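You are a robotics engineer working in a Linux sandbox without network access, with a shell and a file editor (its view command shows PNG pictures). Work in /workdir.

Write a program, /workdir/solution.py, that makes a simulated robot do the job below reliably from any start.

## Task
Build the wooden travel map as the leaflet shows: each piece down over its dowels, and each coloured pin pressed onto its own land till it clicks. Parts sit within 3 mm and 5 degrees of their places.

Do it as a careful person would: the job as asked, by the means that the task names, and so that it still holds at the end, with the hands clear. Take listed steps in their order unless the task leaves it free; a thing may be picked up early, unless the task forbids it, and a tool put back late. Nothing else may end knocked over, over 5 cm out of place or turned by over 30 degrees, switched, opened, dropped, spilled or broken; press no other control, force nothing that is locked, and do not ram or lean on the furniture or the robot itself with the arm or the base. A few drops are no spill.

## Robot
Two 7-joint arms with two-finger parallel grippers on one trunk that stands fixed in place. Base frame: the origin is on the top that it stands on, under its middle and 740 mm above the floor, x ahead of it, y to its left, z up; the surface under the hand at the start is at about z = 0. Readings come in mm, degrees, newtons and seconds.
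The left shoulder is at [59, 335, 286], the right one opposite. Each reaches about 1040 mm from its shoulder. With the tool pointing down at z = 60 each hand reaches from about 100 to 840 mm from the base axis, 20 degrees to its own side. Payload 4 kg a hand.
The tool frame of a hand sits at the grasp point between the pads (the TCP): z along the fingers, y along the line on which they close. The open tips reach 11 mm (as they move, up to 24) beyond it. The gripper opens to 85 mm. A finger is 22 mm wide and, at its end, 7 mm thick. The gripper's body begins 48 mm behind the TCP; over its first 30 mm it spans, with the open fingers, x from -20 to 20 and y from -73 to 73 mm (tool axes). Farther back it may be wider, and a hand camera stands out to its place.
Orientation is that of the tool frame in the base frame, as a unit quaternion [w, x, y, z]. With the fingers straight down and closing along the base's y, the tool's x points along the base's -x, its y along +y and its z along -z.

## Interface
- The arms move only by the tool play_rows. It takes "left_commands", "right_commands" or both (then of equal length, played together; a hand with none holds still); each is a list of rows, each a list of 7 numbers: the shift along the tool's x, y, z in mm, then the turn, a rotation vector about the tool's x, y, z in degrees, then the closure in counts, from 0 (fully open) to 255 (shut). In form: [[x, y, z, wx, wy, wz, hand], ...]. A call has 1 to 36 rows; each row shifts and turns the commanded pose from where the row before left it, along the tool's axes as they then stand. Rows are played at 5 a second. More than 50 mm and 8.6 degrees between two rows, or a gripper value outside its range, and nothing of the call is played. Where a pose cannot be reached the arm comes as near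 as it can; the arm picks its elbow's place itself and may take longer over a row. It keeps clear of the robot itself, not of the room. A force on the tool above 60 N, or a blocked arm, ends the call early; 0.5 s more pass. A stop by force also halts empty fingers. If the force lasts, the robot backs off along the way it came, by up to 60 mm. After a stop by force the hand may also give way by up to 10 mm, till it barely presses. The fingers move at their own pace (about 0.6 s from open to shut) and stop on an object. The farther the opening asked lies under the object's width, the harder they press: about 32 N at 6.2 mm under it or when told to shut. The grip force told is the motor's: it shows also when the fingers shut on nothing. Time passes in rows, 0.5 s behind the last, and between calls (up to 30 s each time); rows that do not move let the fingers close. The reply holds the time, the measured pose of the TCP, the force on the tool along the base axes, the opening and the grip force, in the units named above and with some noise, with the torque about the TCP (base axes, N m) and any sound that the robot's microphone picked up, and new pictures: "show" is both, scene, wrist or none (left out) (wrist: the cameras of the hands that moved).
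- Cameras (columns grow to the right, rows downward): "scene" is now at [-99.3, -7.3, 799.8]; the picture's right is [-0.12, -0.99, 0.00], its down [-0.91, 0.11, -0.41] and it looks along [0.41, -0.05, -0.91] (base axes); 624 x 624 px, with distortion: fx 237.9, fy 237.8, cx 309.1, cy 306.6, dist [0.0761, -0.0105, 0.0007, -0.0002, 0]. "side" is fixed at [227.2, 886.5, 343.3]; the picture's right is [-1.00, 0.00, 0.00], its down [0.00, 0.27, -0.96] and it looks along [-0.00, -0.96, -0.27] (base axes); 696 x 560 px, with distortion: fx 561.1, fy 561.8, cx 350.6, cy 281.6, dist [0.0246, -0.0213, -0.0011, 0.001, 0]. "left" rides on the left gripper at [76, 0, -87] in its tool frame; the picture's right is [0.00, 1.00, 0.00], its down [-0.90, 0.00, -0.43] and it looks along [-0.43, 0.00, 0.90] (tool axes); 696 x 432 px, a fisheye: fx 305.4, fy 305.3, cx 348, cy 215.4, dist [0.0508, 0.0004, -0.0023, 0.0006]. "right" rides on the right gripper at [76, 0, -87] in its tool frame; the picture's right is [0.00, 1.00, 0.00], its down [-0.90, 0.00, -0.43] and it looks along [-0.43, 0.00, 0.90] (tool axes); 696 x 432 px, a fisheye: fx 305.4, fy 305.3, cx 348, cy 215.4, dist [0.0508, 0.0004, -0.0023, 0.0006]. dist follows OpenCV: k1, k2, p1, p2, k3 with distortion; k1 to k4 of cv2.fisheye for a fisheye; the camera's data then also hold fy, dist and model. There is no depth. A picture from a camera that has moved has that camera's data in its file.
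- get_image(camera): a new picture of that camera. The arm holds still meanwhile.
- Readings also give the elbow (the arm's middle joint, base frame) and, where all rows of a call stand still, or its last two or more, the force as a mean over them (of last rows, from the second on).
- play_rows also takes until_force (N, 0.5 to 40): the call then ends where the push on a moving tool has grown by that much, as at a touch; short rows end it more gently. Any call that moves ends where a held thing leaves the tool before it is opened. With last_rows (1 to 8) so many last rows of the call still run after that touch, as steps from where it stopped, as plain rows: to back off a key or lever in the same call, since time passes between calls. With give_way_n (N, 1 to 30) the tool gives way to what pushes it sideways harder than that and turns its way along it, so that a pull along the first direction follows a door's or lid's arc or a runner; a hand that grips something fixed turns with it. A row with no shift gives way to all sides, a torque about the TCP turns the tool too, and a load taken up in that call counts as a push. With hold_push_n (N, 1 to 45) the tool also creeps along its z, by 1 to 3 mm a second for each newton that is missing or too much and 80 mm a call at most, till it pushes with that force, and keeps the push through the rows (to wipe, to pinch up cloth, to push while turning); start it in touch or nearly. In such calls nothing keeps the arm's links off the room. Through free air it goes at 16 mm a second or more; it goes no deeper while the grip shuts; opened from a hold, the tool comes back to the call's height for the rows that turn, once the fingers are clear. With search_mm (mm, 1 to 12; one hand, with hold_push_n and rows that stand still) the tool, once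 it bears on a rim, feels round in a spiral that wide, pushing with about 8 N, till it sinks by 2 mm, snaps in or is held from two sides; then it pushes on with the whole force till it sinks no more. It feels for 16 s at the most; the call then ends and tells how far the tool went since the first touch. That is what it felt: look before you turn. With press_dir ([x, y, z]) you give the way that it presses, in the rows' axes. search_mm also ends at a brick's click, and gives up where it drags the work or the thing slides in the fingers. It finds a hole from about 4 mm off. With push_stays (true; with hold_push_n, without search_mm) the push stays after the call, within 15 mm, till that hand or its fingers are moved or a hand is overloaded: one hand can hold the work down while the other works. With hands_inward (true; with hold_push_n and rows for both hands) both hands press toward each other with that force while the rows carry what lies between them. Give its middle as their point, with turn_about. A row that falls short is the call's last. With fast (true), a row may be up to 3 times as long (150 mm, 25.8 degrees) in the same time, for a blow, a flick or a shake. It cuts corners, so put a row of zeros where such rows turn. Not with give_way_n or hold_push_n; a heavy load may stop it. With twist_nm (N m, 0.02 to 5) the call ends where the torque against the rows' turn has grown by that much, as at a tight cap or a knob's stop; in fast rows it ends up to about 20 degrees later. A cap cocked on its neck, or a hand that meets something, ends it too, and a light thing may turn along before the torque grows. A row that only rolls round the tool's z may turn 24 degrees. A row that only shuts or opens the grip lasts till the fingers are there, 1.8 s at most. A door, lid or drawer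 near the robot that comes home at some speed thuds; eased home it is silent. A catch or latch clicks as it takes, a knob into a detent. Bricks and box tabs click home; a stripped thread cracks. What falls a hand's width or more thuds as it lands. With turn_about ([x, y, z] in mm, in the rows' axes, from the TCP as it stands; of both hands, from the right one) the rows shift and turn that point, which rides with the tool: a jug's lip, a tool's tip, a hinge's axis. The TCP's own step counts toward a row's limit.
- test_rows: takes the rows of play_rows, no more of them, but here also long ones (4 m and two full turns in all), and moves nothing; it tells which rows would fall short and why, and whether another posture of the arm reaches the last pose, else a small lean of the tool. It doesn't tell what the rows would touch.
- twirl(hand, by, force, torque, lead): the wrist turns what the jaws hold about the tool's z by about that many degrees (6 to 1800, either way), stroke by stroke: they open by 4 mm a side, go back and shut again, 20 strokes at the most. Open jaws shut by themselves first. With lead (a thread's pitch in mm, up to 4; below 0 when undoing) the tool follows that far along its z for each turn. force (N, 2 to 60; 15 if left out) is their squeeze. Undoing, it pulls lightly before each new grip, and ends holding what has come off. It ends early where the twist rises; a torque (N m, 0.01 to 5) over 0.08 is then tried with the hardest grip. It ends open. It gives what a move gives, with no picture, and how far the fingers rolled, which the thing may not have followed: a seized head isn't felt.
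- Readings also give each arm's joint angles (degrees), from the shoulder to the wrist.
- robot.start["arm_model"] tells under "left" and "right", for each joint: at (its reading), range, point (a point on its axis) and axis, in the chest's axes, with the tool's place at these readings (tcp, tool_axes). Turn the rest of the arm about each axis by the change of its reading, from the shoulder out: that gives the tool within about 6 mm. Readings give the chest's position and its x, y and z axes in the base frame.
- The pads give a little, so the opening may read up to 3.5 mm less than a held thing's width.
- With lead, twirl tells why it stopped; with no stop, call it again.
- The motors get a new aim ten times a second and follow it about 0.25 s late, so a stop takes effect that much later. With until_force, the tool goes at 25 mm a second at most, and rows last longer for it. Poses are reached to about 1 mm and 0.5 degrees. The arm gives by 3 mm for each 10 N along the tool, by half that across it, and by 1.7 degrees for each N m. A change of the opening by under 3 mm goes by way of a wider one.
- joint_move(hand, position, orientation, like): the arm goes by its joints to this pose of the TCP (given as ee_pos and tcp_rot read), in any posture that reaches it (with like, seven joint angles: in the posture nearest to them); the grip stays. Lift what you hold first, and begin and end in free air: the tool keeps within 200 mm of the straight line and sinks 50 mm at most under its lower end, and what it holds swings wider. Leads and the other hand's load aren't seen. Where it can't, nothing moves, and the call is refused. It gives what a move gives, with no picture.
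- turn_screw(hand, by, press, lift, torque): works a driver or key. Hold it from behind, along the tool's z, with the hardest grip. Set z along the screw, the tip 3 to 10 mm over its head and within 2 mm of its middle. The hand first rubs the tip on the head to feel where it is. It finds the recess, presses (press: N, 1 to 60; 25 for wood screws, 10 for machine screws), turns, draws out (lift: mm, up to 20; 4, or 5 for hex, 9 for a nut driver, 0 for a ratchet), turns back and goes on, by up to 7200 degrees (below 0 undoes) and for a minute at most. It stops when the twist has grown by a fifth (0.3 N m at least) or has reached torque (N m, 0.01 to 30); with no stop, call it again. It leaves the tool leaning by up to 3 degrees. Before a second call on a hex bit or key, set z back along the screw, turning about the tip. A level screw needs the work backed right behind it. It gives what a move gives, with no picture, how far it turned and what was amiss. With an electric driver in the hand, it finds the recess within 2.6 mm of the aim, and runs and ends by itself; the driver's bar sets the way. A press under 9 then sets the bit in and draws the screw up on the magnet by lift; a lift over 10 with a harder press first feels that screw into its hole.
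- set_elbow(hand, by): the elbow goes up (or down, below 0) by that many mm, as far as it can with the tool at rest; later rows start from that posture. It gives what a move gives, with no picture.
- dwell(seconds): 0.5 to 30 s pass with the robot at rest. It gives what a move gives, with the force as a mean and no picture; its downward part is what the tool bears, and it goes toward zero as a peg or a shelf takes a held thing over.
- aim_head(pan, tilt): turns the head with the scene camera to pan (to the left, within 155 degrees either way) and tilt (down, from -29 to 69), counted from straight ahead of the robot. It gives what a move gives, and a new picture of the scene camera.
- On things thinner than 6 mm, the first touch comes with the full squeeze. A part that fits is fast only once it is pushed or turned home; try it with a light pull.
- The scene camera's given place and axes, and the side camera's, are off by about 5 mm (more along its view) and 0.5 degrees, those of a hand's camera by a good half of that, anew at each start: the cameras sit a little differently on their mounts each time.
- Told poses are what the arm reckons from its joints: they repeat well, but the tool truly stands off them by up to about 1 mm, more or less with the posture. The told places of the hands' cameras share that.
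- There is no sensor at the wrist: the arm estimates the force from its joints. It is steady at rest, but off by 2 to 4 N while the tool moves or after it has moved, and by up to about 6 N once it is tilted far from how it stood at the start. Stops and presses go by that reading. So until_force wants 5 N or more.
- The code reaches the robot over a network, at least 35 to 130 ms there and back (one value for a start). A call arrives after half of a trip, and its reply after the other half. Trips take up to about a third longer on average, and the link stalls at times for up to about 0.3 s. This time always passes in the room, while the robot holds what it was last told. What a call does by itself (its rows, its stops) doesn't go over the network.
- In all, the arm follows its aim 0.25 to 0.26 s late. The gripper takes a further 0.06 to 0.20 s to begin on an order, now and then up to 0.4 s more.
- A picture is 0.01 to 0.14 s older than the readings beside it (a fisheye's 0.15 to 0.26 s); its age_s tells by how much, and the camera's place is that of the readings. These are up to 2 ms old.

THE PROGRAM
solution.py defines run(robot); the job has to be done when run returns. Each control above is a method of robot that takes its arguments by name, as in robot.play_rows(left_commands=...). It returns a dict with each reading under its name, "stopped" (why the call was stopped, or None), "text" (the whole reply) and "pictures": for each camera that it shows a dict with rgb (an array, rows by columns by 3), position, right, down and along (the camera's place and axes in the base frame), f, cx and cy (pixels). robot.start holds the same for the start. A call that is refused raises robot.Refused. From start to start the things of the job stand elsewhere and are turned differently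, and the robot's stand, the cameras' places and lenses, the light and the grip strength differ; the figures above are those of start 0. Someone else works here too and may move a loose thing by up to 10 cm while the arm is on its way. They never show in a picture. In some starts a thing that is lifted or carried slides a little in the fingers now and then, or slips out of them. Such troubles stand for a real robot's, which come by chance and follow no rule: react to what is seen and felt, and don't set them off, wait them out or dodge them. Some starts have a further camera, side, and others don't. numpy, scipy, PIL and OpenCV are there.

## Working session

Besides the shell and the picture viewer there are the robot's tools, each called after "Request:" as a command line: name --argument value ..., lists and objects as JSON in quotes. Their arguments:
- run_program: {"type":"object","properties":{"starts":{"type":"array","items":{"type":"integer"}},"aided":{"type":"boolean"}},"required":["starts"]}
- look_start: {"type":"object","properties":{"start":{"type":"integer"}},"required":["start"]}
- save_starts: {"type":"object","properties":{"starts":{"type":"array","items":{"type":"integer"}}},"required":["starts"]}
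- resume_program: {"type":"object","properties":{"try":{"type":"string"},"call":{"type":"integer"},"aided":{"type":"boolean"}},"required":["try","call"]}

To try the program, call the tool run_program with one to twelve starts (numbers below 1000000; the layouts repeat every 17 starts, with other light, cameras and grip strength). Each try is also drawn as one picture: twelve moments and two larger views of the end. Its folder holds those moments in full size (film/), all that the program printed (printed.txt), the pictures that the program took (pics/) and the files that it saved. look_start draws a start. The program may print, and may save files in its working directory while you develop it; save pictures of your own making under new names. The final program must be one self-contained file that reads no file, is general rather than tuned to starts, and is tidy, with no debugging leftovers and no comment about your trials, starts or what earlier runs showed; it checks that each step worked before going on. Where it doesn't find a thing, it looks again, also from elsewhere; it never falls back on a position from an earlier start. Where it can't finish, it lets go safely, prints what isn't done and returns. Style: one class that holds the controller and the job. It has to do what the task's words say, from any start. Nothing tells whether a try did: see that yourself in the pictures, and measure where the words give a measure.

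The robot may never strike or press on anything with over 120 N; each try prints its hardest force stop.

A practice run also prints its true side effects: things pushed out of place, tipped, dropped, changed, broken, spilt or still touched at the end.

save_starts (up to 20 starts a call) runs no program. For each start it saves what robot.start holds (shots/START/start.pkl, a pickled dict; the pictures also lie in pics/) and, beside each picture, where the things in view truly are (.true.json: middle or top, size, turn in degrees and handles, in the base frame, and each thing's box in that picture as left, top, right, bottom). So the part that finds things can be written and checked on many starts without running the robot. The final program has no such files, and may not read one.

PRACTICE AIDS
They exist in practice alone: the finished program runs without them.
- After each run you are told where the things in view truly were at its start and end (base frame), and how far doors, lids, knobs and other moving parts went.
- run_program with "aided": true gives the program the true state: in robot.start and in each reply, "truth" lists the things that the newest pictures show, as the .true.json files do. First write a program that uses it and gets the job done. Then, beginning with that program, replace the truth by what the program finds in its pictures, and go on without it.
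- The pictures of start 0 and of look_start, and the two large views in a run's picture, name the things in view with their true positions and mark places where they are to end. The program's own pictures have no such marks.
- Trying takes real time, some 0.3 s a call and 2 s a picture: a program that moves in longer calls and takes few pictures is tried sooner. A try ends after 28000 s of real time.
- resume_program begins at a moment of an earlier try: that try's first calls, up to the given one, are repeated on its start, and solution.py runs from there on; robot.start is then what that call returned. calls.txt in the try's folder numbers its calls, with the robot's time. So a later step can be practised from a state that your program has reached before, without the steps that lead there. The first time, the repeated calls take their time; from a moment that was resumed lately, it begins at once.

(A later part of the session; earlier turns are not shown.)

```bash
cd /workdir; cat src/b_motion.py
```

```text
class MapBuilder:
    def __init__(self, robot):
        self.robot, self.now = robot, robot.start
        self.random = np.random.default_rng(0)
        self.opening = dict.fromkeys(SIDE, WIDE)      # as asked of each hand
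        self.mount = dict.fromkeys(SIDE, np.eye(4))   # each camera's true pose, from its told one
        self.cast = {}                                # each camera's colour cast
        self.table_hue = {}
        self.bare = np.zeros(len(TABLE), bool)        # where the bare table has been seen
        self.board = {}                               # the board's pose as each arm sees it
        self.leaflet = None
        self.where = {}                               # the last known pose of each part
        self.done = []
        self.attempts = dict.fromkeys((*LANDS, *PINS), 3)
        self.held = None
        self.views = []

    # ---- Moving ----

    def call(self, control, **arguments):
        """Works a control and keeps its reply. Tells whether it was neither refused nor stopped."""
        try:
            self.now = control(**arguments)
        except self.robot.Refused as refusal:
            self.log("REFUSED", str(refusal)[:200])
            return False
        return not self.now["stopped"]

    def pose(self, hand):
        w, *xyz = self.now[hand + "_tcp_rot"]
        pose = frame(self.now[hand + "_ee_pos"])
        pose[:3, :3] = Rotation.from_quat([*xyz, w]).as_matrix()
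        return pose

    def rows(self, hand, poses, still=0):
        poses = [self.pose(hand), *poses]
        steps = [step_between(a, b) for a, b in zip(poses, poses[1:])] + [np.zeros(6)] * still
        closure = int(np.clip((86 - self.opening[hand]) / 0.338, 0, 255))
        return {hand + "_commands": [[*step.tolist(), closure] for step in steps]}

    def play(self, hand, poses=(), still=0, **options):
        """Takes a hand through these poses. Tells whether it went through without a stop."""
        while len(poses) + still > MAX_ROWS:
            first, poses = poses[:MAX_ROWS - 6], poses[MAX_ROWS - 6:]
            if not self.play(hand, first) or not self.is_at(hand, first[-1]):
                return False
        return self.call(self.robot.play_rows, **self.rows(hand, poses, still), **options)

    def is_at(self, hand, pose):
        return (abs(step_between(self.pose(hand), pose)) < (4, 4, 4, 2, 2, 2)).all()

    def grip(self, hand, opening):
        self.opening[hand] = opening
        self.play(hand, still=3)
        return self.now[hand + "_opening"]

    def spell(self, hand, pose):
        """Position and Euler angles of a tool pose, with the yaw counted within the wrist's own range."""
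        yaw, pitch, roll = Rotation.from_matrix(pose[:3, :3] @ FINGERS_DOWN).as_euler("ZYX", degrees=True)
        x, y = pose[:2, 3] - WRIST * pose[:2, 2] - SHOULDER[:2] * (1, SIDE[hand])
        near = np.degrees(np.arctan2(y, x)) + SIDE[hand] * (180 - SWIVEL - posture(hand, pose)[0][6])
        return np.r_[pose[:3, 3], near + wrapped(yaw - near), pitch, roll]

    @staticmethod
    def track(stations, stride):
        """Tool poses from the first station on through the others, at most `stride` apart."""
        spelt = []
        for a, b in zip(stations, stations[1:]):
            count = int(max(np.linalg.norm((b - a)[:3]) / stride, np.linalg.norm((b - a)[3:]) / (0.2 * stride))) + 1
            spelt += list(np.linspace(a, b, count + 1)[1:])
        spelt = np.array(spelt)
        return list(tool(spelt[:, :3], *spelt[:, 3:].T))

    def can_follow(self, hand, poses):
        return len(poses) <= MAX_ROWS and "fall short" not in self.robot.test_rows(**self.rows(hand, poses))["text"]

    def line(self, hand, goal, stride=30, **options):
        """Moves the tool straight to a pose close by."""
        a, b = self.spell(hand, self.pose(hand)), self.spell(hand, goal)
        b[3] = a[3] + wrapped(b[3] - a[3])
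        return self.play(hand, self.track([a, b], stride), **options)

    def sheet(self):
        """The pose of the middle of the leaflet's face."""
        return self.leaflet @ frame(roll=90 - LEAFLET_LEAN) @ frame((0, LEAFLET_LENGTH / 2, 0))

    def fixtures(self, hand):
        """The robot, with its other arm parked, and the leaflet: as obstacles, each with a margin."""
        found = [rod((0, 0, -50), (0, 0, 20), 59), (frame((-20, 0, 97)), (88, 24, 9), 8),
                 rod((-14, 0, 108), (-140, 0, 800), 40)]
        found += [rod((60, 330 * side, -50), (60, 332 * side, 290), 58) for side in SIDE.values()]
        parked = self.home(OTHER[hand])
        found.append(rod(backed(parked, WRIST)[:3, 3], backed(parked, 60)[:3, 3], 105))
        return found + [(backed(self.sheet(), 40), (LEAFLET_WIDTH / 2, LEAFLET_LENGTH / 2, 40), MARGIN)]

    def kit(self, hand, but=None):
        """The board, the pins and the pieces' knobs, as obstacles."""
        found = [(self.board[hand] @ frame((0, 0, -BOARD_TOP)), (*BOARD_HALF, BOARD_TOP), 0)]
        for name, pose in self.where.items():
            if name != but:
                ends, radius = ((8, 20), HEAD_RADIUS) if name in PINS else ((9, STUD_TOP - 5), KNOB_RADIUS + 1)
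                found.append(rod(*carried(pose, [(0, 0, z) for z in ends]), radius))
        return found

    def travel(self, hand, goal, **options):
        """Moves a hand through free air to a pose, round whatever is in the way."""
        balls = hand_shape(max(self.opening[hand], 20))
        if self.held:
            balls = np.vstack([balls, self.held.balls])
        obstacles = self.fixtures(hand) + self.kit(hand, self.held and self.held.name)
        a, b = self.spell(hand, self.pose(hand)), self.spell(hand, goal)
        share = np.linspace(0, 1, 13)[:, None]
        for count in (1, 200):
            vias = (a + b) / 2 + self.random.normal(size=(count, 6)) * (count > 1) * (110, 110, 0, 35, 12, 0)
            vias[count // 2 + 1:, 2] += self.random.uniform(0, 150, len(vias[count // 2 + 1:]))
            ways = np.concatenate([a + share * (vias[:, None] - a), vias[:, None] + share * (b - vias[:, None])], 1)
            poses = tool(ways[..., :3], *np.moveaxis(ways[..., 3:], -1, 0))
            lowest = (carried(poses, balls[:, :3])[..., 2] - balls[:, 3]).min(-1)
            ease = np.stack([np.minimum(clearance(poses, balls, obstacles), 12), np.minimum(lowest, 80) + 3,
                             -20 * np.maximum(strain(hand, poses), 0.5)])
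            lack = np.clip(np.minimum(ease[..., :1], ease[..., -1:]) - 4 - ease, 0, None).max(-1)
            cost = np.linalg.norm(np.diff(ways, axis=1) * (1, 1, 2, 1, 3, 3), axis=-1).sum(-1) + 50 * lack.sum(0)
            for best in np.argsort(cost)[:6]:
                stations = [a, vias[best], b]
                if lack[:, best].max() < (0.1 if count == 1 else 6) and self.can_follow(hand, self.track(stations, 80)):
                    return self.play(hand, self.track(stations, 26 if self.held else 38), **options) and self.is_at(hand, goal)
        return False

    def home(self, hand):
        return tool((330, 570 * SIDE[hand], 190), 150 * SIDE[hand])

    def unwind(self, hand):
        """Brings an arm home by its joints, into the posture that the plans count on."""
        pose = self.pose(hand)
        if pose[2, 3] < 170:
            self.line(hand, backed(pose, 180 - pose[2, 3]), until_force=15)
        for goal in (lifted(self.home(hand), height) for height in (0, 80, 160)):
            *xyz, w = Rotation.from_matrix(goal[:3, :3]).as_quat().tolist()
            if self.call(self.robot.joint_move, hand=hand, position=goal[:3, 3].tolist(), orientation=[w, *xyz],
                         like=posture(hand, goal)[0].tolist()):
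                break

    def park(self, hand):
        if not self.is_at(hand, self.home(hand)) and not self.travel(hand, self.home(hand)):
            self.unwind(hand)

    def visit(self, hand, goal):
        """Parks the other arm, takes an empty hand to a pose and gives its picture from there."""
        self.park(OTHER[hand])
        if not self.travel(hand, goal, still=2, show="wrist"):
            self.unwind(hand)
            if not self.travel(hand, goal, still=2, show="wrist"):
                return None
        return self.view(hand)

    # ---- Looking ----

    def view(self, camera):
        """The newest picture of a camera, with all that is needed to measure in it."""
        if camera not in self.now["pictures"]:
            self.call(self.robot.get_image, camera=camera)
        picture = self.now["pictures"][camera]
        told = frame(picture["position"])
        told[:3, :3] = Rotation.from_matrix(np.transpose([picture[k] for k in ("right", "down", "along")])).as_matrix()
        view = SimpleNamespace(rgb=blur(picture["rgb"].astype(np.float32), 0.5), hand=camera, pose=told,
                               focal=(picture["f"], picture["fy"]), centre=(picture["cx"], picture["cy"]),
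                               dist=picture["dist"], fisheye=picture["model"] == "fisheye", images={})
        if camera in SIDE:
            view.pose, view.tool, view.opening = told @ self.mount[camera], self.pose(camera), self.now[camera + "_opening"]
        return view

    def look_at(self, point, back, hands=SIDE, yaw=None, pitch=10):
        """A picture of a point from an easy pose about `back` away, at the yaw and pitch wished for if it can be."""
        choices = grid(np.arange(-180, 180, 15), np.arange(-30, 51, 10), (back, 0.75 * back, 1.25 * back))
        poses = tool(point, choices[:, 0], choices[:, 1], back=choices[:, 2])
        ranked = []
        for hand in hands:
            self.opening[hand] = WIDE
            gap = clearance(poses, hand_shape(WIDE), self.fixtures(hand) + self.kit(hand))
            turn = abs(wrapped(choices[:, 0] - (self.spell(hand, self.pose(hand))[3] if yaw is None else yaw)))
            cost = 3 * strain(hand, poses) + np.clip(20 - gap, 0, None) ** 2 / 100 + (choices[:, 2] != back) / 2
            cost += ((choices[:, 1] - pitch) / 30) ** 2 + turn / (200 if yaw is None else 50)
            cost += self.is_at(hand, self.home(hand)) / 2
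            ranked += [(cost[i], hand, i) for i in np.argsort(cost)[:20:4] if gap[i] > 5 and cost[i] < 10]
        for _, hand, i in sorted(ranked)[:3]:
            view = self.visit(hand, poses[i])
            if view:
                self.views.append(view)
                return view
        return None

    # ---- The board and the leaflet ----

    @staticmethod
    def against_table(view):
        """How far each pixel's colour lies from the table's, and by how much it is lighter."""
        pixels = project(view, at_height(grid(np.arange(100, 600, 10), np.arange(-500, 501, 10)), 0))
        logs = np.log(view.rgb + 5)
        logs -= np.median([sample(channel, pixels) for channel in np.moveaxis(logs, -1, 0)], axis=1)
        return np.linalg.norm(logs - logs.mean(-1, keepdims=True), axis=-1), logs[..., 2]

    def find_furniture(self, pan):
        """Finds the board, but for half a turn, and the foot of the leaflet with the head's camera."""
        self.call(self.robot.aim_head, pan=pan, tilt=60)
        view = self.view("scene")
        red, _, blue = np.moveaxis(view.rgb + 5, -1, 0)
        cells = grid(*[np.arange(-half - 18, half + 20, 4) for half in BOARD_HALF])
        depth = (BOARD_HALF - abs(cells)).min(1)
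        cells, inside = cells[depth < 30], depth[depth < 30] > 0
        score, board = match(view, np.log(blue / red), frame((400, 0, BOARD_TOP)), 280, cells,
                             np.where(inside, 1 / inside.sum(), -1 / (~inside).sum()), np.arange(-180, 0, 2), 4)
        cells = grid(np.arange(-LEAFLET_WIDTH / 2 - 30, LEAFLET_WIDTH / 2 + 30, 3), np.arange(-13.5, 15, 3))
        inside = (abs(cells[:, 0]) < LEAFLET_WIDTH / 2) & (cells[:, 1] > 0)
        tint, light = self.against_table(view)
        paper = np.clip(light / 0.3, 0, 1) - 0.6 * np.clip(1.5 - tint / 0.07, 0, 1)
        contrast, self.leaflet = match(view, paper, frame((520, 0, 0)), 220, cells,
                                       np.where(inside, 1 / inside.sum(), -1 / (~inside).sum()), np.arange(-130, -50), 3)
        self.board = dict.fromkeys(SIDE, board)
        self.log("furniture", score, contrast, board[:2, 3], self.leaflet[:2, 3])
        return score > 0.15 and contrast > 0.75

    def fit_leaflet(self):
        """Sets the leaflet's foot on the paper's edge, as the views at hand show it."""
        foot = grid(np.arange(-190, 191, 4), [0], [0])

        def measure(view, pose, reach):
            seen = foot[in_sight(view, carried(pose, foot))]
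            normals = np.tile(-pose[:3, 1], (len(seen), 1))
            pixels, across, strength = find_edges(view, self.image(view, "white"), carried(pose, seen), normals, reach)
            return seen, pixels - across * EDGE_BIAS["white"], across, strength > 0.1

        pose, counts = fit(measure, self.views, self.leaflet, (0.01, 6, 0.01, 0.01, 0.01, 1.5), (10, 5, 3))
        self.log("leaflet", step_between(self.leaflet, pose), counts.sum(0))
        if counts[:, 0].sum() > 0.5 * counts[:, 1].sum():
            self.leaflet = pose

    def before_leaflet(self, view, points):
        """Which points have the leaflet behind them in a view."""
        local = np.linalg.inv(self.sheet())
        eye, points = carried(local, [view.pose[:3, 3]])[0], carried(local, points)
        hits = eye + (points - eye) * eye[2] / np.maximum(eye[2] - points[..., 2:], 1e-3)
        return (abs(hits[..., :2]) < (LEAFLET_WIDTH / 2, LEAFLET_LENGTH / 2)).all(-1)

    def lines(self, view):
        """An image of the thin bright lines on the board's blue face."""
        if "lines" not in view.images:
            light = np.log(view.rgb @ np.float32([0, 0.6, 0.4]) + 5)
            blueness = blur(view.rgb[..., 2] - view.rgb[..., 0], 1.5) / (blur(view.rgb[..., 2], 1.5) + 20)
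            face = cv2.dilate((blueness > 0.05).astype(np.float32), np.ones((11, 11)))
            view.images["face"] = cv2.erode(face, np.ones((15, 15)))
            view.images["lines"] = (blur(light, 0.5) - blur(light, 2.5)) * view.images["face"]
        return view.images["lines"]

    def printed(self):
        """Points and normals of the outlines printed on the board that no piece covers yet."""
        bare = [border(np.array(land[3:]) * PRINT_SCALE + PRINT_SHIFT, 1.5)
                for name, land in LANDS.items() if name not in self.done]
        return [at_height(np.vstack(part), 0) for part in zip(*bare)]

    def fit_board(self, view, pose, slack, reaches=(4, 2.5, 1.5)):
        image, (points, normals) = self.lines(view), self.printed()

        def measure(view, pose, reach):
            placed = carried(pose, points)
            seen = in_sight(view, placed) & (sample(view.images["face"], project(view, placed)) > 0.5)
            seen &= unit(view.pose[:3, 3] - placed)[:, 2] > 0.55
            pixels, across, strength = find_edges(view, image, placed[seen], normals[seen] @ pose[:3, :3].T, reach, True)
            return points[seen], pixels, across, strength > 0.04

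        pose, ((agree, due),) = fit(measure, [view], pose, slack, reaches)
        self.log("board", agree, due, pose[:3, 3])
        return pose if agree > max(20, 0.6 * due) else None

    def seek_board(self, view, reach, yaws, slack):
        points = self.printed()[0][:, :2]
        _, pose = match(view, np.clip(self.lines(view), 0, 0.15), self.board[view.hand], reach, points,
                        np.ones(len(points)), yaws, 1.5)
        return self.fit_board(view, pose, slack)

    def calibrate(self, hand):
        """Looks at the board from several sides to learn how this hand's camera sits, and where the board is."""
        shots = []
        for aside, turn, pitch, back in ((60, 80, 20, 190), (-60, 140, 0, 130), (0, 200, 30, 150), (70, 270, 10, 170),
                                         (-70, 220, -10, 110), (0, 110, 10, 100)):
            point = self.board[hand][:3, 3] + (-10, aside * SIDE[hand], 0)
            view = self.look_at(point, back, [hand], (turn - 40) * SIDE[hand], pitch)
            yaws = np.arange(-4, 4.1, 0.8)
            pose = view and self.seek_board(view, 25, np.r_[yaws, yaws + 180], (20, 20, 20, 5, 5, 5))
            if pose is not None:
                shots.append((view.pose, np.linalg.inv(view.pose) @ pose))
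                self.board[hand] = pose
        if len(shots) < 4:
            return False
        first = self.board[hand]

        def misses(x):
            mount, board = step_pose(x[:6]), first @ step_pose(x[6:])
            apart = [step_between(board, told @ mount @ seen) * (3, 3, 3, 10, 10, 10) for told, seen in shots]
            return np.r_[np.ravel(apart), x[:6] / (4, 4, 4, 0.6, 0.6, 0.6), board[2, 3] - BOARD_TOP]

        result = least_squares(misses, np.zeros(12), loss="soft_l1")
        self.mount[hand], self.board[hand] = step_pose(result.x[:6]), first @ step_pose(result.x[6:])
        for view in self.views:
            if view.hand == hand:
                view.pose = view.pose @ self.mount[hand]
        self.balance(hand, [view for view in self.views if view.hand == hand])
        self.log("calibrated", hand, result.x[:6], self.board[hand][:3, 3], abs(result.fun).max())
        return True

    def balance(self, hand, views):
        """Takes a camera's colour cast from the board's blue, and the table's colour from round the board."""
        self.cast[hand] = np.zeros(2)
        cells = grid(*[np.arange(-half - 65, half + 70, 10) for half in BOARD_HALF])
        depth, cells = (BOARD_HALF - abs(cells)).min(1), carried(self.board[hand], at_height(cells, 0))
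        board, table = (np.median(np.vstack([self.hues_at(view, part)[0] for view in views]), axis=0)
                        for part in (cells[depth > 10], cells[depth < -20]))
        self.cast[hand] = board - BOARD_HUE
        self.table_hue[hand] = table - self.cast[hand]
```

```bash
cd /workdir; cat src/c_parts.py
```

```text
    # ---- The parts ----

    def hues(self, view):
        logs = np.log(view.rgb + 5)
        return logs[..., ::2] - logs[..., 1:2] - np.float32(self.cast[view.hand])

    def hues_at(self, view, points):
        """The colours at those of the points that are in sight, and which these are."""
        seen = in_sight(view, points)
        columns, rows = np.rint(project(view, points[seen])).astype(int).T
        return self.hues(view)[rows, columns], seen

    def image(self, view, name):
        """An image in which a part, or any knob, stands out from all round it."""
        key = "wood" if name in LANDS else name
        if key not in view.images:
            red, green, _ = np.moveaxis(view.rgb, -1, 0)
            if key == "wood":
                image = np.clip(self.hues(view) @ (2, -0.6) + 0.2, 0, 1)
            elif key == "light":
                image = red / (blur(red, 6) + 5)
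            elif key == "contrast":
                image = np.hypot(*np.gradient(np.log(green + 10)))
            elif key == "white":
                off = np.maximum(abs(blur(self.hues(view), 0.5) + (0.005, 0.03)) - (0.025, 0.08), 0).sum(-1)
                image = np.clip(1 - off / 0.11, 0, np.clip(5 * green / np.median(green[:200]) - 1, 0, 1))
                image = cv2.morphologyEx(image, cv2.MORPH_OPEN, np.ones((3, 3)))
            else:
                a, b, least = HUES[key]
                along, off = np.moveaxis(self.hues(view) @ np.array([[a, -b], [b, a]]) / np.hypot(a, b), -1, 0)
                image = np.minimum(along / np.hypot(a, b), 1) - 2 * np.maximum(abs(off) - 0.08, 0)
                image = np.maximum(image, 0) + 0.5 - least
            view.images[key] = image.astype(np.float32)
        return view.images[key]

    def blobs(self, view, name):
        """The directions in which a view shows a blob like this pin's head, or like a piece's knob."""
        kind, radius = (name, HEAD_RADIUS) if name in PINS else ("knob", KNOB_RADIUS)
        mask = cv2.morphologyEx(np.uint8(self.image(view, kind) > 0.5), cv2.MORPH_CLOSE, np.ones((5, 5)))
        inner = cv2.distanceTransform(mask, cv2.DIST_L2, 5)
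        smooth = blur(inner, 1.5)
        rows, columns = np.nonzero((inner > 2) & (smooth == cv2.dilate(smooth, np.ones((15, 15)))))
        if not len(rows):
            return np.zeros((0, 3))
        eye, directions = view.pose[:3, 3], rays(view, np.c_[columns, rows])
        down = np.maximum(-directions[:, 2], 1e-3)
        size = inner[rows, columns] * (eye[2] - 20) / down / view.focal[0] / radius
        on_the_way = frame(eye + directions * ((eye[2] - np.arange(12, eye[2], 25)[:, None]) / down)[..., None])
        free = clearance(on_the_way, np.zeros((1, 4)), self.fixtures(view.hand), np.inf).min(0) > -MARGIN
        return directions[(down > 0.45) & (size > 0.55) & (size < 1.5) & free]

    def spots(self, name):
        """Points at which the views at hand agree on such a blob and no other part is known, the best first."""
        blobs = [(view.pose[:3, 3], direction) for view in self.views for direction in self.blobs(view, name)]
        eyes, directions = np.moveaxis(np.reshape(blobs, (-1, 2, 3)), 1, 0)
        heights = np.arange(6, 70, 2)[:, None]
        points = (eyes + directions * ((heights - eyes[:, 2]) / directions[:, 2])[..., None]).reshape(-1, 3)
        points = points[(abs(points[:, :2] - (330, 0)) < (450, 760)).all(1)]
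        votes = np.exp(-(np.cross(points[:, None] - eyes, directions) ** 2).sum(-1) / 30)
        found = []
        while votes.size and votes.max() > 0.9:
            best = (votes.sum(1) - abs(points[:, 2] - GRIP_HEIGHT) / 100).argmax()
            found.append(points[best])
            votes[:, votes[best] >= min(0.1, votes[best].max())] = 0
        taken = [middle(pose) for other, pose in self.where.items() if other != name]
        return [spot for spot in found if all(np.linalg.norm(spot - place) > 10 for place in taken)]

    def resemblance(self, view, name, poses):
        """How well each of many poses of a part agrees with a view, from 0 to 1."""
        image = self.image(view, name)
        if name in PINS:
            points = carried(poses, (PIN_POINTS[::41] - (0, 0, 14)) * 0.85 + (0, 0, 14))
            # White paper behind it says nothing for a white pin.
            most = 1 - 0.5 * self.before_leaflet(view, points) if name == "white" else 1
            return np.clip(sample(image, project(view, points)) / 0.7, 0, most).mean(-1)
        points, normals = piece_rim(name, 6, carried(np.linalg.inv(poses), view.pose[None, :3, 3])[..., 0, :])
        inside, outside = (sample(image, project(view, carried(poses, points + way * normals))) for way in (-2.5, 2.5))
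        return np.clip((inside - outside) / 0.7, -0.3, 1).mean(-1)

    def edges(self, view, name, pose, reach):
        """Looks for a part's edges in a view, as fit() needs them."""
        eye = carried(np.linalg.inv(pose), [view.pose[:3, 3]])[0]
        if name in PINS:
            keep = abs((PIN_NORMALS * unit(eye - PIN_POINTS)).sum(1)) < 0.055
            points, normals = PIN_POINTS[keep], PIN_NORMALS[keep]
            keep = ~through_pin(eye, points + 0.8 * normals)
            groups = [(name, points[keep], normals[keep])]
        else:
            groups = [(name, *piece_rim(name, 1.5, eye)), ("light", *hole_rims(name))]
        marks = []
        for kind, points, normals in groups:
            seen = in_sight(view, carried(pose, points))
            if name in LANDS:
                balls = [(0, 0, GRIP_HEIGHT, 9), (0, 0, STUD_TOP - 4, 7)]
                if self.held and self.held.name in PINS:
                    balls += list(np.c_[carried(np.linalg.inv(pose) @ view.tool, self.held.balls[:, :3]), (9, 11)])
                for *centre, radius in balls:
                    seen &= ~behind_ball(eye, points, centre, radius)
            placed = carried(pose, points[seen]), normals[seen] @ pose[:3, :3].T
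            pixels, across, strength = find_edges(view, self.image(view, kind), *placed, reach)
            pixels -= across * EDGE_BIAS[kind]
            if name == "white":
                # Against grey fingers or paper only its shading sets it off.
                others, _, contrast = find_edges(view, self.image(view, "contrast"), *placed, reach, ridge=True)
                pixels, strength = np.where(strength[:, None] > 0.1, pixels, others), np.maximum(strength, contrast)
            marks.append((points[seen], pixels, across, strength > 0.06))
        return [np.concatenate(column) for column in zip(*marks)]

    def fit_part(self, name, views, pose, slack, reaches=(6, 3, 2), expected=None):
        """A part's pose fitted to its edges, and the share of them that each view shows where they belong."""
        pose, counts = fit(lambda view, pose, reach: self.edges(view, name, pose, reach), views, pose, slack, reaches, expected)
        return pose, counts[:, 0] / np.maximum(counts[:, 1], 30)

    def follow(self, name, view, pose, slack):
        """The pose of a part that lies about where it is expected, from one view. None if it doesn't."""
        guess, best = pose, (0.6, None)
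        for _ in range(2):
            found, (share,) = self.fit_part(name, [view], guess, slack, expected=pose)
            self.log("follow", name, share, step_between(pose, found), self.resemblance(view, name, found))
            if share > best[0] and self.resemblance(view, name, found) > 0.33:
                best = (share, found)
            if best[0] > 0.8:
                break
            guesses = pose @ np.array([step_pose(step) for step in self.random.normal(0, 2, (1500, 6)) * slack])
            guess = guesses[self.resemblance(view, name, guesses).argmax()]
        return best[1]

    @staticmethod
    def guesses(name, spot, askew):
        """Poses that would put a pin's head, or a piece's knob, about at a spot: level, askew or far askew."""
        if name in PINS:
            turns = grid(np.arange(0, 360, 15) if askew else [0], [[0], [PIN_LYING], [30, 55, 75, 100, 180]][askew])
            heads = spot + grid((0, -3, 3), (0, -3, 3), (0, -5, 5, -10, -15))
            return backed(frame(heads[:, None], *turns.T), HEAD_HEIGHT).reshape(-1, 4, 4)
        leans = grid(np.arange(0, 360, [360, 45, 20][askew]), [[0], [10, 22], [36]][askew])
        leans = frame(spot, *leans.T) @ frame(yaw=-leans[:, 0])
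        return (leans[:, None] @ frame((0, 0, -GRIP_HEIGHT), np.arange(0, 360, 4))).reshape(-1, 4, 4)

    def candidates(self, name, spots, askew):
        """The likeliest poses of a part, each with the nearest views that show it."""
        ranked = []
        for spot in spots:
            near = [view for view in self.views if in_sight(view, spot[None])[0]]
            near = sorted(near, key=lambda view: np.linalg.norm(view.pose[:3, 3] - spot))[:4]
            if near:
                poses = self.guesses(name, spot, askew)
                scores = np.array([self.resemblance(view, name, poses) for view in near])
                best = scores.sum(0).argmax()
                # A lying pin looks much the same from either end.
                other = (scores.sum(0) * ((poses[:, :3, :3] * poses[best, :3, :3]).sum((1, 2)) < 0)).argmax()
                rank = np.sort(scores[:, best])[-2:].mean() + len(near) / 20
                ranked += [(rank, poses[i], near) for i in (best, other)[:2 if askew else 1]]
        return [entry[1:] for entry in sorted(ranked, key=lambda entry: -entry[0])[:4]]

    def locate(self, name):
        """Finds a part in the views at hand and notes its pose. Tells how sure that is, from 0 to 1."""
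        spots, best = self.spots(name)[:30], (0.5, None)
        for askew, enough in enumerate((0.9, 0.85, 0)):
            for guess, near in self.candidates(name, spots, askew):
                turns = ((0.05, 0.05, 10), (10, 0.2, 0.05) if name in PINS else (5, 5, 10), (5, 5, 10))[askew]
                pose, _ = self.fit_part(name, near, guess, (5, 5, 5, *turns), (6, 4, 3))
                shares = [min(self.fit_part(name, [view], pose, (0.5,) * 3 + (0.05,) * 3, (3, 1.6))[1][0],
                              self.resemblance(view, name, pose) + 0.3) for view in near]
                score = np.mean(np.sort([*shares, 0.45, 0.45])[-3:]) - 0.03 * askew - max(-pose[2, 3] - 4, 0) / 30
                self.log("  try", name, askew, np.array(shares), pose[:3, 3], pose[2, 2])
                if score > best[0]:
                    best = (score, pose)
                if best[0] > 0.9 and not askew:
                    break
            if best[0] > enough:
                break
        for view in self.views:
            view.images.pop(name, None)
        self.log("locate", name, best[0], best[1] is not None and best[1][:3, 3])
        if best[1] is None:
            return 0
        self.where[name] = settled(name, best[1])
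        return best[0]
```

```bash
cd /workdir; cat src/d_job.py
```

```text
    # ---- Searching ----

    def survey(self, hand, scatter):
        for x, y in LOOKOUTS + self.random.uniform(-scatter, scatter, LOOKOUTS.shape):
            self.look_at((x, y * SIDE[hand], 0), 200, [hand])

    def take_stock(self):
        """Notes from the views at hand where the loose parts are and where the table is bare."""
        found = [name for name in (*LANDS, *PINS) if name not in self.done and self.locate(name)]
        self.bare[:] = False
        for view in self.views:
            hues, seen = self.hues_at(view, TABLE)
            self.bare[seen] |= np.linalg.norm(hues - self.table_hue[view.hand], axis=1) < 0.05
        return found

    def look_round(self, name):
        """Looks from three sides at where a part was last seen, and once more if it shows only faintly."""
        for _ in range(2):
            self.views = []
            for yaw in np.arange(0, 360, 120) + self.random.uniform(0, 120):
                self.look_at(self.where[name][:3, 3] * (1, 1, 0), 190, yaw=yaw)
            certainty = self.locate(name)
            if not 0 < certainty < 0.75:
                break
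        return certainty > 0.65

    def find(self, name):
        """Looks for a part round its last known place, then all over the table."""
        if name in self.where and self.look_round(name):
            return True
        for scatter in (30, 80):
            self.views = []
            for hand in SIDE:
                self.survey(hand, scatter)
            if name in self.take_stock() and self.look_round(name):
                return True
        return False

    def move_board(self, before, after):
        """Notes that the board, with all that is on it, has slid as from one pose to another."""
        turn = angle_about(before[:3, 0], after[:3, 0], (0, 0, 1))
        move = frame(after[:3, 3] * (1, 1, 0), turn) @ frame(before[:3, 3] * (-1, -1, 0))
        self.board = {hand: move @ board for hand, board in self.board.items()}
        self.where.update({name: self.seat("left", name) for name in self.done})

    def inspect(self):
        """Looks over the board, follows it if it has been moved, and strikes off what has left its seat."""
        self.views = []
        for east, north, pitch in ((-100, 30, 10), (110, -30, 30), (-60, -30, 30), (70, 30, 0)):
            self.look_at(carried(self.board["left"], [(east, north, 0)])[0], 210, pitch=pitch)
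        covered = [land for pin, land in PINS.items() if pin in self.done]
        seen = [name for name in self.done if name not in covered and self.locate(name) > 0.6]
        found = {name: self.where[name] for name in seen}
        if len(seen) > 2:
            board, knobs = self.board["left"], np.array([LANDS[PINS.get(name, name)][0] for name in seen])
            places = carried(np.linalg.inv(board), [found[name][:3, 3] for name in seen])[:, :2]
            x, y, turn = least_squares(lambda v: (knobs @ frame(yaw=v[2])[:2, :2].T + v[:2] - places).ravel(),
                                       np.ones(3), loss="soft_l1").x
            self.move_board(board, board @ frame((x, y, 0), turn))
        for view in self.views if len(seen) <= 2 else ():
            board = self.seek_board(view, 130, np.arange(-40, 41), (20, 20, 1, 0.3, 0.3, 5))
            if board is not None:
                self.move_board(self.board[view.hand], board)
                break
        for name in list(self.done):
            self.where[name] = self.seat("left", name)
            if name in covered or name in seen and self.is_seated(name, found[name]):
                continue
            self.log("DOUBT", name)
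            if self.look_round(name) and self.is_seated(name, self.where[name]):
                self.where[name] = self.seat("left", name)
            else:
                self.done.remove(name)
        self.log("BOARD", self.board["left"][:3, 3], len(self.done))

    # ---- Planning ----

    def seat(self, hand, name):
        """Where a part belongs."""
        return self.board[hand] @ frame((*LANDS[PINS.get(name, name)][0], KNOB_TOP if name in PINS else 0))

    def ground(self):
        """A map of the heights of the board and the pieces, in cells of 1 mm all over the workspace."""
        outlines = [carried(self.board["left"], at_height(BOARD_HALF * [(1, 1), (1, -1), (-1, -1), (-1, 1)], 0))]
        outlines += [carried(pose, piece_rim(name, 10)[0]) for name, pose in self.where.items() if name in LANDS]
        heights = np.zeros((2 * WORKSPACE,) * 2, np.float32)
        for outline in sorted(outlines, key=lambda outline: outline[:, 2].max()):
            cv2.fillPoly(heights, [np.int32(np.rint(outline[:, 1::-1] + WORKSPACE))], outline[:, 2].max())
        return heights

    def effort(self, hand, name, poses, openings):
        """The cost of working at each of these tool poses: of coming along the fingers, and of lifting."""
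        stations = np.stack([poses, backed(poses, HOVER / 2), backed(poses, HOVER), lifted(poses, 25)])
        cost = 3 * strain(hand, stations).max(0) + (tilt(poses) / 30) ** 2
        usable = (cost < 9) & (tilt(poses) < MAX_TILT)
        if usable.any():
            balls = hand_shape(np.broadcast_to(openings, usable.shape)[usable])
            big, small = (clearance(stations[:, usable], balls, obstacles).min(0)
                          for obstacles in (self.fixtures(hand), self.kit(hand, name)))
            cost[usable] += np.clip(8 - np.minimum(big, small), 0, 8) ** 2 / 12 + np.clip(-big, 0, None) / 2
            cost[usable] += 100 * (np.minimum(big + MARGIN, small) < 0.5)
        return cost + 100 * ~usable

    def transfer(self, name, start, tried=(), places=None, onward=0):
        """The cheapest way to take a part, in one grasp, to its seat or to one of some places, each with its onward cost."""
        grasps, widths, openings, grip_cost = pin_grasps(start, self.ground()) if name in PINS else knob_grasps()
        plans = []
        for hand in SIDE:
            # A pin may be turned about its axis on the way to its seat, a piece may not.
            ends = self.seat(hand, name) @ frame(yaw=YAWS if name in PINS else [0]) if places is None else places
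            taking = grip_cost + self.effort(hand, name, start @ grasps, openings)
            for plan in tried:
                likeness = (plan.tool[:3, :3] * (start @ grasps)[:, :3, :3]).sum((1, 2))
                taking += 2 * (plan.hand == hand) * np.clip(likeness - 2, 0, 1)
            taking += 100 * (tilt(ends[0] @ grasps) > MAX_TILT)
            taking += 100 * (abs(grasps[:, 2, 1]) > 0.01) * (ends[0, 2, 2] > UPRIGHT)
            few = np.argsort(taking + self.random.uniform(0, 1.5, len(taking)))[:2500 // len(ends)]
            swing = np.array([np.linalg.norm(step_between(start, end)[3:]) for end in ends])
            cost = taking[few] + self.effort(hand, name, ends[:, None] @ grasps[few], openings[few])
            cost += (swing / 200 + onward)[:, None]
            end, i = ends[cost.min(1).argmin()], few[cost.min(0).argmin()]
            plans.append(SimpleNamespace(name=name, hand=hand, cost=cost.min(), grasp=grasps[i], width=widths[i],
                                         opening=openings[i], tool=start @ grasps[i], goal=end, final=places is None))
        return min(plans, key=lambda plan: plan.cost)

    def free_places(self, name):
        """Some poses on the bare table, near its middle, with room for a part. A fallen pin lies in them."""
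        room = ndimage.distance_transform_edt(np.pad(self.bare.reshape(len(TABLE_X), -1), 1))[1:-1, 1:-1].ravel() * 5
        for other, pose in self.where.items():
            if other != name:
                room = np.minimum(room, np.linalg.norm(TABLE - pose[:3, 3], axis=1) - extent(other))
        off_board = (abs(carried(np.linalg.inv(self.board["left"]), TABLE)[:, :2]) - BOARD_HALF).max(1)
        spots = TABLE[np.minimum(room, off_board) > extent(name) + 15]
        remoteness = np.linalg.norm(spots - (350, 0, 0), axis=1) * self.random.uniform(1, 6, len(spots))
        spots = spots[np.argsort(remoteness)[:16]]
        yaws = self.random.uniform(0, 360, len(spots))
        if name in PINS and self.where[name][2, 2] < UPRIGHT:
            return backed(frame(spots + (0, 0, HEAD_RADIUS), yaws, PIN_LYING), HEAD_HEIGHT)
        return frame(spots, yaws)

    def plan(self, name, tried):
        """How to take a part to its seat or, if that is too hard, first to a better place. None if there is no way."""
        best = self.transfer(name, self.where[name], tried)
        places = self.free_places(name) if best.cost > 10 else ()
        if len(places):
            onward = np.array([2 + self.transfer(name, place).cost for place in places])
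            best = min(best, self.transfer(name, self.where[name], tried, places, onward), key=lambda plan: plan.cost)
        self.log("plan", name, best.hand, best.cost, best.final, best.opening, self.spell(best.hand, best.tool), self.spell(best.hand, best.goal @ best.grasp))
        return best if best.cost < 100 else None

    # ---- Handling ----

    def hold(self, name, pose):
        """Notes a part's pose in the hand."""
        if name in PINS:
            balls = np.array([(0, 0, FOOT_RADIUS, FOOT_RADIUS), (0, 0, HEAD_HEIGHT, HEAD_RADIUS)])
        else:
            rim = piece_rim(name, 14)[0][:, :2]
            balls = np.c_[rim, np.full((len(rim), 2), PIECE_TOP / 2)]
        self.held = SimpleNamespace(name=name, pose=pose, balls=np.c_[carried(pose, balls[:, :3]), balls[:, 3]])

    def still_holds(self, hand):
        """Tells whether the part is still between the fingers; if not, notes where it was lost."""
        if self.held and self.now[hand + "_opening"] < 4:
            self.log("LOST", self.held.name, self.now["stopped"], self.pose(hand)[:3, 3])
            self.where[self.held.name], self.held = frame((self.pose(hand) @ self.held.pose)[:3, 3] * (1, 1, 0)), None
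        return self.held is not None

    def tool_for(self, pose):
        """The tool pose that puts the held part at a pose."""
        return pose @ np.linalg.inv(self.held.pose)

    @staticmethod
    def headroom(name, pose):
        """By how much a part has to be lifted from a pose to pass over all that is on the board."""
        return max(BOARD_TOP + KNOB_TOP + (PIN_TOP + 8 if name in PINS else 24) - pose[2, 3], 15)

    def pick(self, plan):
        """Takes a part and lifts it."""
        hand, name = plan.hand, plan.name
        self.opening[hand] = plan.opening
        view = self.visit(hand, backed(self.where[name] @ plan.grasp, HOVER))
        lean = 0.05 if self.where[name][2, 2] > 0.999 else 4
        pose = view and self.follow(name, view, self.where[name], (3, 3, 1, lean, lean, 3 if name in LANDS else 0.05))
        if pose is None:
            return False
        self.where[name], goal = pose, pose @ plan.grasp
        self.line(hand, backed(goal, 40))
        if self.line(hand, goal, 10, until_force=9):
            self.align(hand, goal, 0.8)
        else:
            # A finger has met something low. That will do if the pads have come past the part's widest.
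            self.log("TOUCH", name, self.now["stopped"], step_between(self.pose(hand), goal))
            widest = carried(np.linalg.inv(self.pose(hand)) @ pose, [(0, 0, HEAD_HEIGHT if name in PINS else GRIP_HEIGHT)])
            if widest[0, 2] > FINGER_TIP - 2:
                return False
            self.line(hand, backed(self.pose(hand), 1))
        width = self.grip(hand, 0)
        self.log("grip", name, width, step_between(self.pose(hand), goal))
        if not (2 * FOOT_RADIUS if name in PINS else plan.width) - 3.5 < width < plan.width + 3.5:
            return False
        held = np.linalg.inv(self.pose(hand)) @ pose
        held[1, 3] += (middle(np.linalg.inv(plan.grasp)) - middle(held))[1]
        self.hold(name, held)
        return self.lift(hand)

    def lift(self, hand):
        """Lifts the held part straight up, and on along the fingers."""
        start = self.pose(hand)
        height = self.headroom(self.held.name, start @ self.held.pose)
        clear = lifted(start, min(height, 15 if self.held.name in PINS else 32))
        top = backed(clear, (start[2, 3] + height - clear[2, 3]) / -start[2, 2])
        self.play(hand, [lifted(start, 2), lifted(start, 7), *np.linspace(clear, top, 3 + int(tilt(start) > 40))])
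        return self.still_holds(hand)

    def align(self, hand, goal, within):
        """Takes out what the joints have fallen short of a pose."""
        for _ in range(3):
            if np.linalg.norm((self.pose(hand) - goal)[:2, 3]) > within:
                self.play(hand, [goal], still=1)
        self.log("align", step_between(self.pose(hand), goal))

    def show_over(self, hand, goal):
        """Brings the held part above a pose, and measures anew how it is held. Gives the picture."""
        name = self.held.name
        arrived = self.travel(hand, self.tool_for(lifted(goal, self.headroom(name, goal))), still=2, show="wrist")
        if not self.still_holds(hand) or not arrived:
            self.log("NOT ARRIVED", name, self.now["stopped"])
            return None
        view, turn = self.view(hand), 3 if name in LANDS else 0.05
        # It may have slid in the fingers: a little, or a piece as far as its stud.
        for slack in ((1.5, 1.5, 0.7, 3, 3, turn), (2, 2, 6, 6, 6, turn))[:2 if name in LANDS else 1]:
            pose = self.follow(name, view, view.tool @ self.held.pose, slack)
            if pose is not None:
                self.hold(name, np.linalg.inv(view.tool) @ pose)
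                return view
        return view if name in PINS else None

    def sight(self, view, name):
        """A part's seat as a picture from right over it shows it. None if the seat isn't there."""
        board, seat = self.board[view.hand], self.seat(view.hand, name)
        if name in LANDS:
            seen = self.fit_board(view, board, (2, 2, 0.7, 0.2, 0.2, 0.4))
            seen = self.seek_board(view, 12, np.arange(-3, 3.1), (2, 2, 0.7, 0.2, 0.2, 1)) if seen is None else seen
        else:
            land = self.seat(view.hand, PINS[name])
            seen = self.follow(PINS[name], view, land, (2.5, 2.5, 0.7, 0.2, 0.2, 1))
            seen = None if seen is None else frame((seen - land)[:3, 3]) @ board
        if seen is None:
            # A hand that leans far sees too little of the board to tell.
            return seat if view.tool[2, 2] > -0.85 else None
        self.move_board(board, seen)
        return seen @ np.linalg.inv(board) @ seat

    def press_down(self, hand, goal, beyond, force):
        """Presses the tool straight down to a pose, and eases off again. Tells whether something clicked."""
        start = self.pose(hand)
        way = (start - goal)[2, 3] + beyond
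        poses = [lifted(start, -depth) for depth in np.linspace(0, way, min(int(way / 1.5), MAX_ROWS - 4) + 2)[1:]]
        stopped = not self.play(hand, poses, still=1, until_force=force)
        clicked = "snap" in self.now["text"]
        self.log("lower", (self.pose(hand) - goal)[2, 3], stopped, clicked, np.array(self.now[hand + "_wrist_force"]), (self.pose(hand) - start)[:2, 3])
        if not stopped:
            self.play(hand, [lifted(self.pose(hand), (self.pose(hand) - goal)[2, 3] + beyond)])
        return clicked

    def insert(self, hand, seat):
        """Sets the held piece down over its dowels, or presses the held pin onto its stud.

        Tells whether it went in, and whether it clicked.
        """
        play, beyond, force, depth = (0.6, 7, 15, 5) if self.held.name in PINS else (0.25, 2.5, 7, 2.5)
        goal = self.tool_for(seat)
        self.line(hand, lifted(goal, DOWEL + 3), 12, still=1)
        self.align(hand, lifted(goal, DOWEL + 3), play)
        clicked = self.still_holds(hand) and self.press_down(hand, goal, beyond, force)
        if not clicked and depth < (self.pose(hand) - goal)[2, 3] < DOWEL + 4 and self.still_holds(hand):
            self.play(hand, still=2, hold_push_n=max(force, 9), search_mm=3.5, press_dir=(-goal[2, :3]).tolist())
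            clicked = "snap" in self.now["text"]
            self.log("SEARCH", (self.pose(hand) - goal)[:3, 3], [l for l in self.now["text"].split("\n") if not l.startswith(("left", "right", "chest", "head", "time"))])
        return clicked or (self.pose(hand) - goal)[2, 3] < depth, clicked

    def press_home(self, name):
        """Presses a pin that stands on its stud with the shut fingertips. Tells whether it is down."""
        seat = self.seat("left", name)
        poses = tool((*self.where[name][:2, 3], seat[2, 3] + PIN_TOP), YAWS, back=FINGER_TIP)
        costs = {hand: self.effort(hand, name, poses, 0) for hand in SIDE}
        hand = min(SIDE, key=lambda hand: costs[hand].min())
        goal, self.opening[hand] = poses[costs[hand].argmin()], 0
        if not self.visit(hand, backed(goal, 40)):
            return False
        self.line(hand, backed(goal, 12))
        clicked = self.press_down(hand, goal, 8, 18)
        height = (self.pose(hand) - goal)[2, 3]
        self.log("PRESS", name, clicked, height)
        self.line(hand, backed(goal, HOVER))
        return clicked or abs(height) < 2

    def release(self, plan):
        """Opens the fingers as they were before the grip and draws them back. Gives the picture from there."""
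        hand = plan.hand
        if self.held:
            self.where[self.held.name], self.held = settled(self.held.name, self.pose(hand) @ self.held.pose), None
        self.grip(hand, plan.opening)
        self.line(hand, backed(self.pose(hand), HOVER), 20, still=2, show="wrist")
        return self.view(hand)

    def set_down(self, plan, place):
        """Lowers the held part till it rests at a place, and lets go."""
        self.line(plan.hand, self.tool_for(lifted(place, 12)), 12, until_force=9)
        if self.still_holds(plan.hand):
            self.press_down(plan.hand, self.tool_for(place), 2.5, 7)
        self.release(plan)

    def put(self, plan):
        """Takes the held part to where a plan ends and lets go of it there."""
        hand, name = plan.hand, plan.name
        for _ in range(3):
            view = self.show_over(hand, plan.goal)
            if view and not plan.final:
                self.set_down(plan, plan.goal)
                return True
            seat = view and self.sight(view, name)
            if seat is None:
                return False
            if name in PINS:
                pin = view.tool @ self.held.pose
                seat = seat @ frame(yaw=angle_about(seat[:3, 1], pin[:3, 1], seat[:3, 2]))
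            self.log("seat", name, (seat - self.seat(hand, name))[:3, 3], step_between(view.tool @ self.held.pose, seat))
            went_in, clicked = self.insert(hand, seat)
            if went_in:
                pose = self.follow(name, self.release(plan), seat, (1.5, 1.5, 0.7, 0.5, 0.5, 1 if name in LANDS else 0.05))
                return pose is not None and self.is_seated(name, pose) and (clicked or name in LANDS)
            if not self.still_holds(hand) or not self.lift(hand):
                return False
        return False

    def is_seated(self, name, pose):
        """Tells whether a piece lies flat at its seat, or a pin stands on its stud."""
        off = abs(step_between(self.seat("left", name), pose))
        if name in PINS:
            return (off[:2] < 12).all() and abs(pose[2, 3] - BOARD_TOP - KNOB_TOP - 3) < 8 and pose[2, 2] > 0.95
        return (off < (5, 5, 3.5, 3, 3, 4)).all()

    def put_back(self, plan):
        """Puts what the hand holds back where it came from or, failing that, straight down; draws the hand clear."""
        hand = plan.hand
        if self.still_holds(hand):
            place = self.where[plan.name]
            self.line(hand, lifted(self.pose(hand), 15))
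            if not self.travel(hand, self.tool_for(lifted(place, self.headroom(plan.name, place) + 15))):
                place = self.pose(hand) @ self.held.pose
                place[2, 3] = 0
            if self.still_holds(hand):
                self.set_down(plan, place)
        if self.pose(hand)[2, 3] < 100:
            self.release(plan)

    def recover(self, plan):
        """After a move has failed. If it wasn't for a lost part, the board may not be as it was."""
        doubtful = self.still_holds(plan.hand)
        self.put_back(plan)
        if doubtful:
            self.inspect()

    # ---- The job ----

    def assemble(self, name):
        """Brings a part to its seat, in as many moves and tries as it takes. Tells whether it is there."""
        tried, went_well, stuck = [], name in self.where, 0
        for _ in range(10):
            if stuck > 1 or name in PINS and PINS[name] not in self.done or not went_well and not self.find(name):
                return False
            if self.is_seated(name, self.where[name]):
                went_well = finished = name in LANDS or self.press_home(name)
            else:
                plan = self.plan(name, tried)
                went_well = plan is not None and self.pick(plan) and self.put(plan)
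                finished = went_well and plan.final
                if plan is None:
                    stuck += 1
                elif not went_well:
                    tried.append(plan)
                    self.recover(plan)
            self.log("RESULT", name, went_well, self.now["time"])
            if finished:
                self.where[name] = self.seat("left", name)
                self.done.append(name)
                return True
        return False

    def prepare(self):
        """Finds the board, the leaflet and the parts."""
        for hand in SIDE:
            self.unwind(hand)
        if not any(self.find_furniture(pan) for pan in (0, -15, 15)):
            return False
        rough = self.board["left"]
        for hand in SIDE:
            if not any(self.calibrate(hand) for _ in range(2)):
                return False
            self.survey(hand, 0)
        self.leaflet[:2, 3] += (self.board["left"] - rough)[:2, 3]
        self.fit_leaflet()
        self.take_stock()
        return True

    def next_part(self):
        """The first part in the leaflet's order that is still to be done and can be."""
        ready = (name for name, left in self.attempts.items() if left and PINS.get(name) in (None, *self.done))
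        return next((name for name in ready if name not in self.done), None)

    def build(self):
        if self.prepare():
            while name := self.next_part():
                self.attempts[name] -= 1
                if not self.assemble(name) or not self.next_part():
                    self.inspect()
        for hand in SIDE:
            self.park(hand)
        missing = [name for name in self.attempts if name not in self.done]
        print("Not done: " + ", ".join(missing) if missing else "The map is built.")
```

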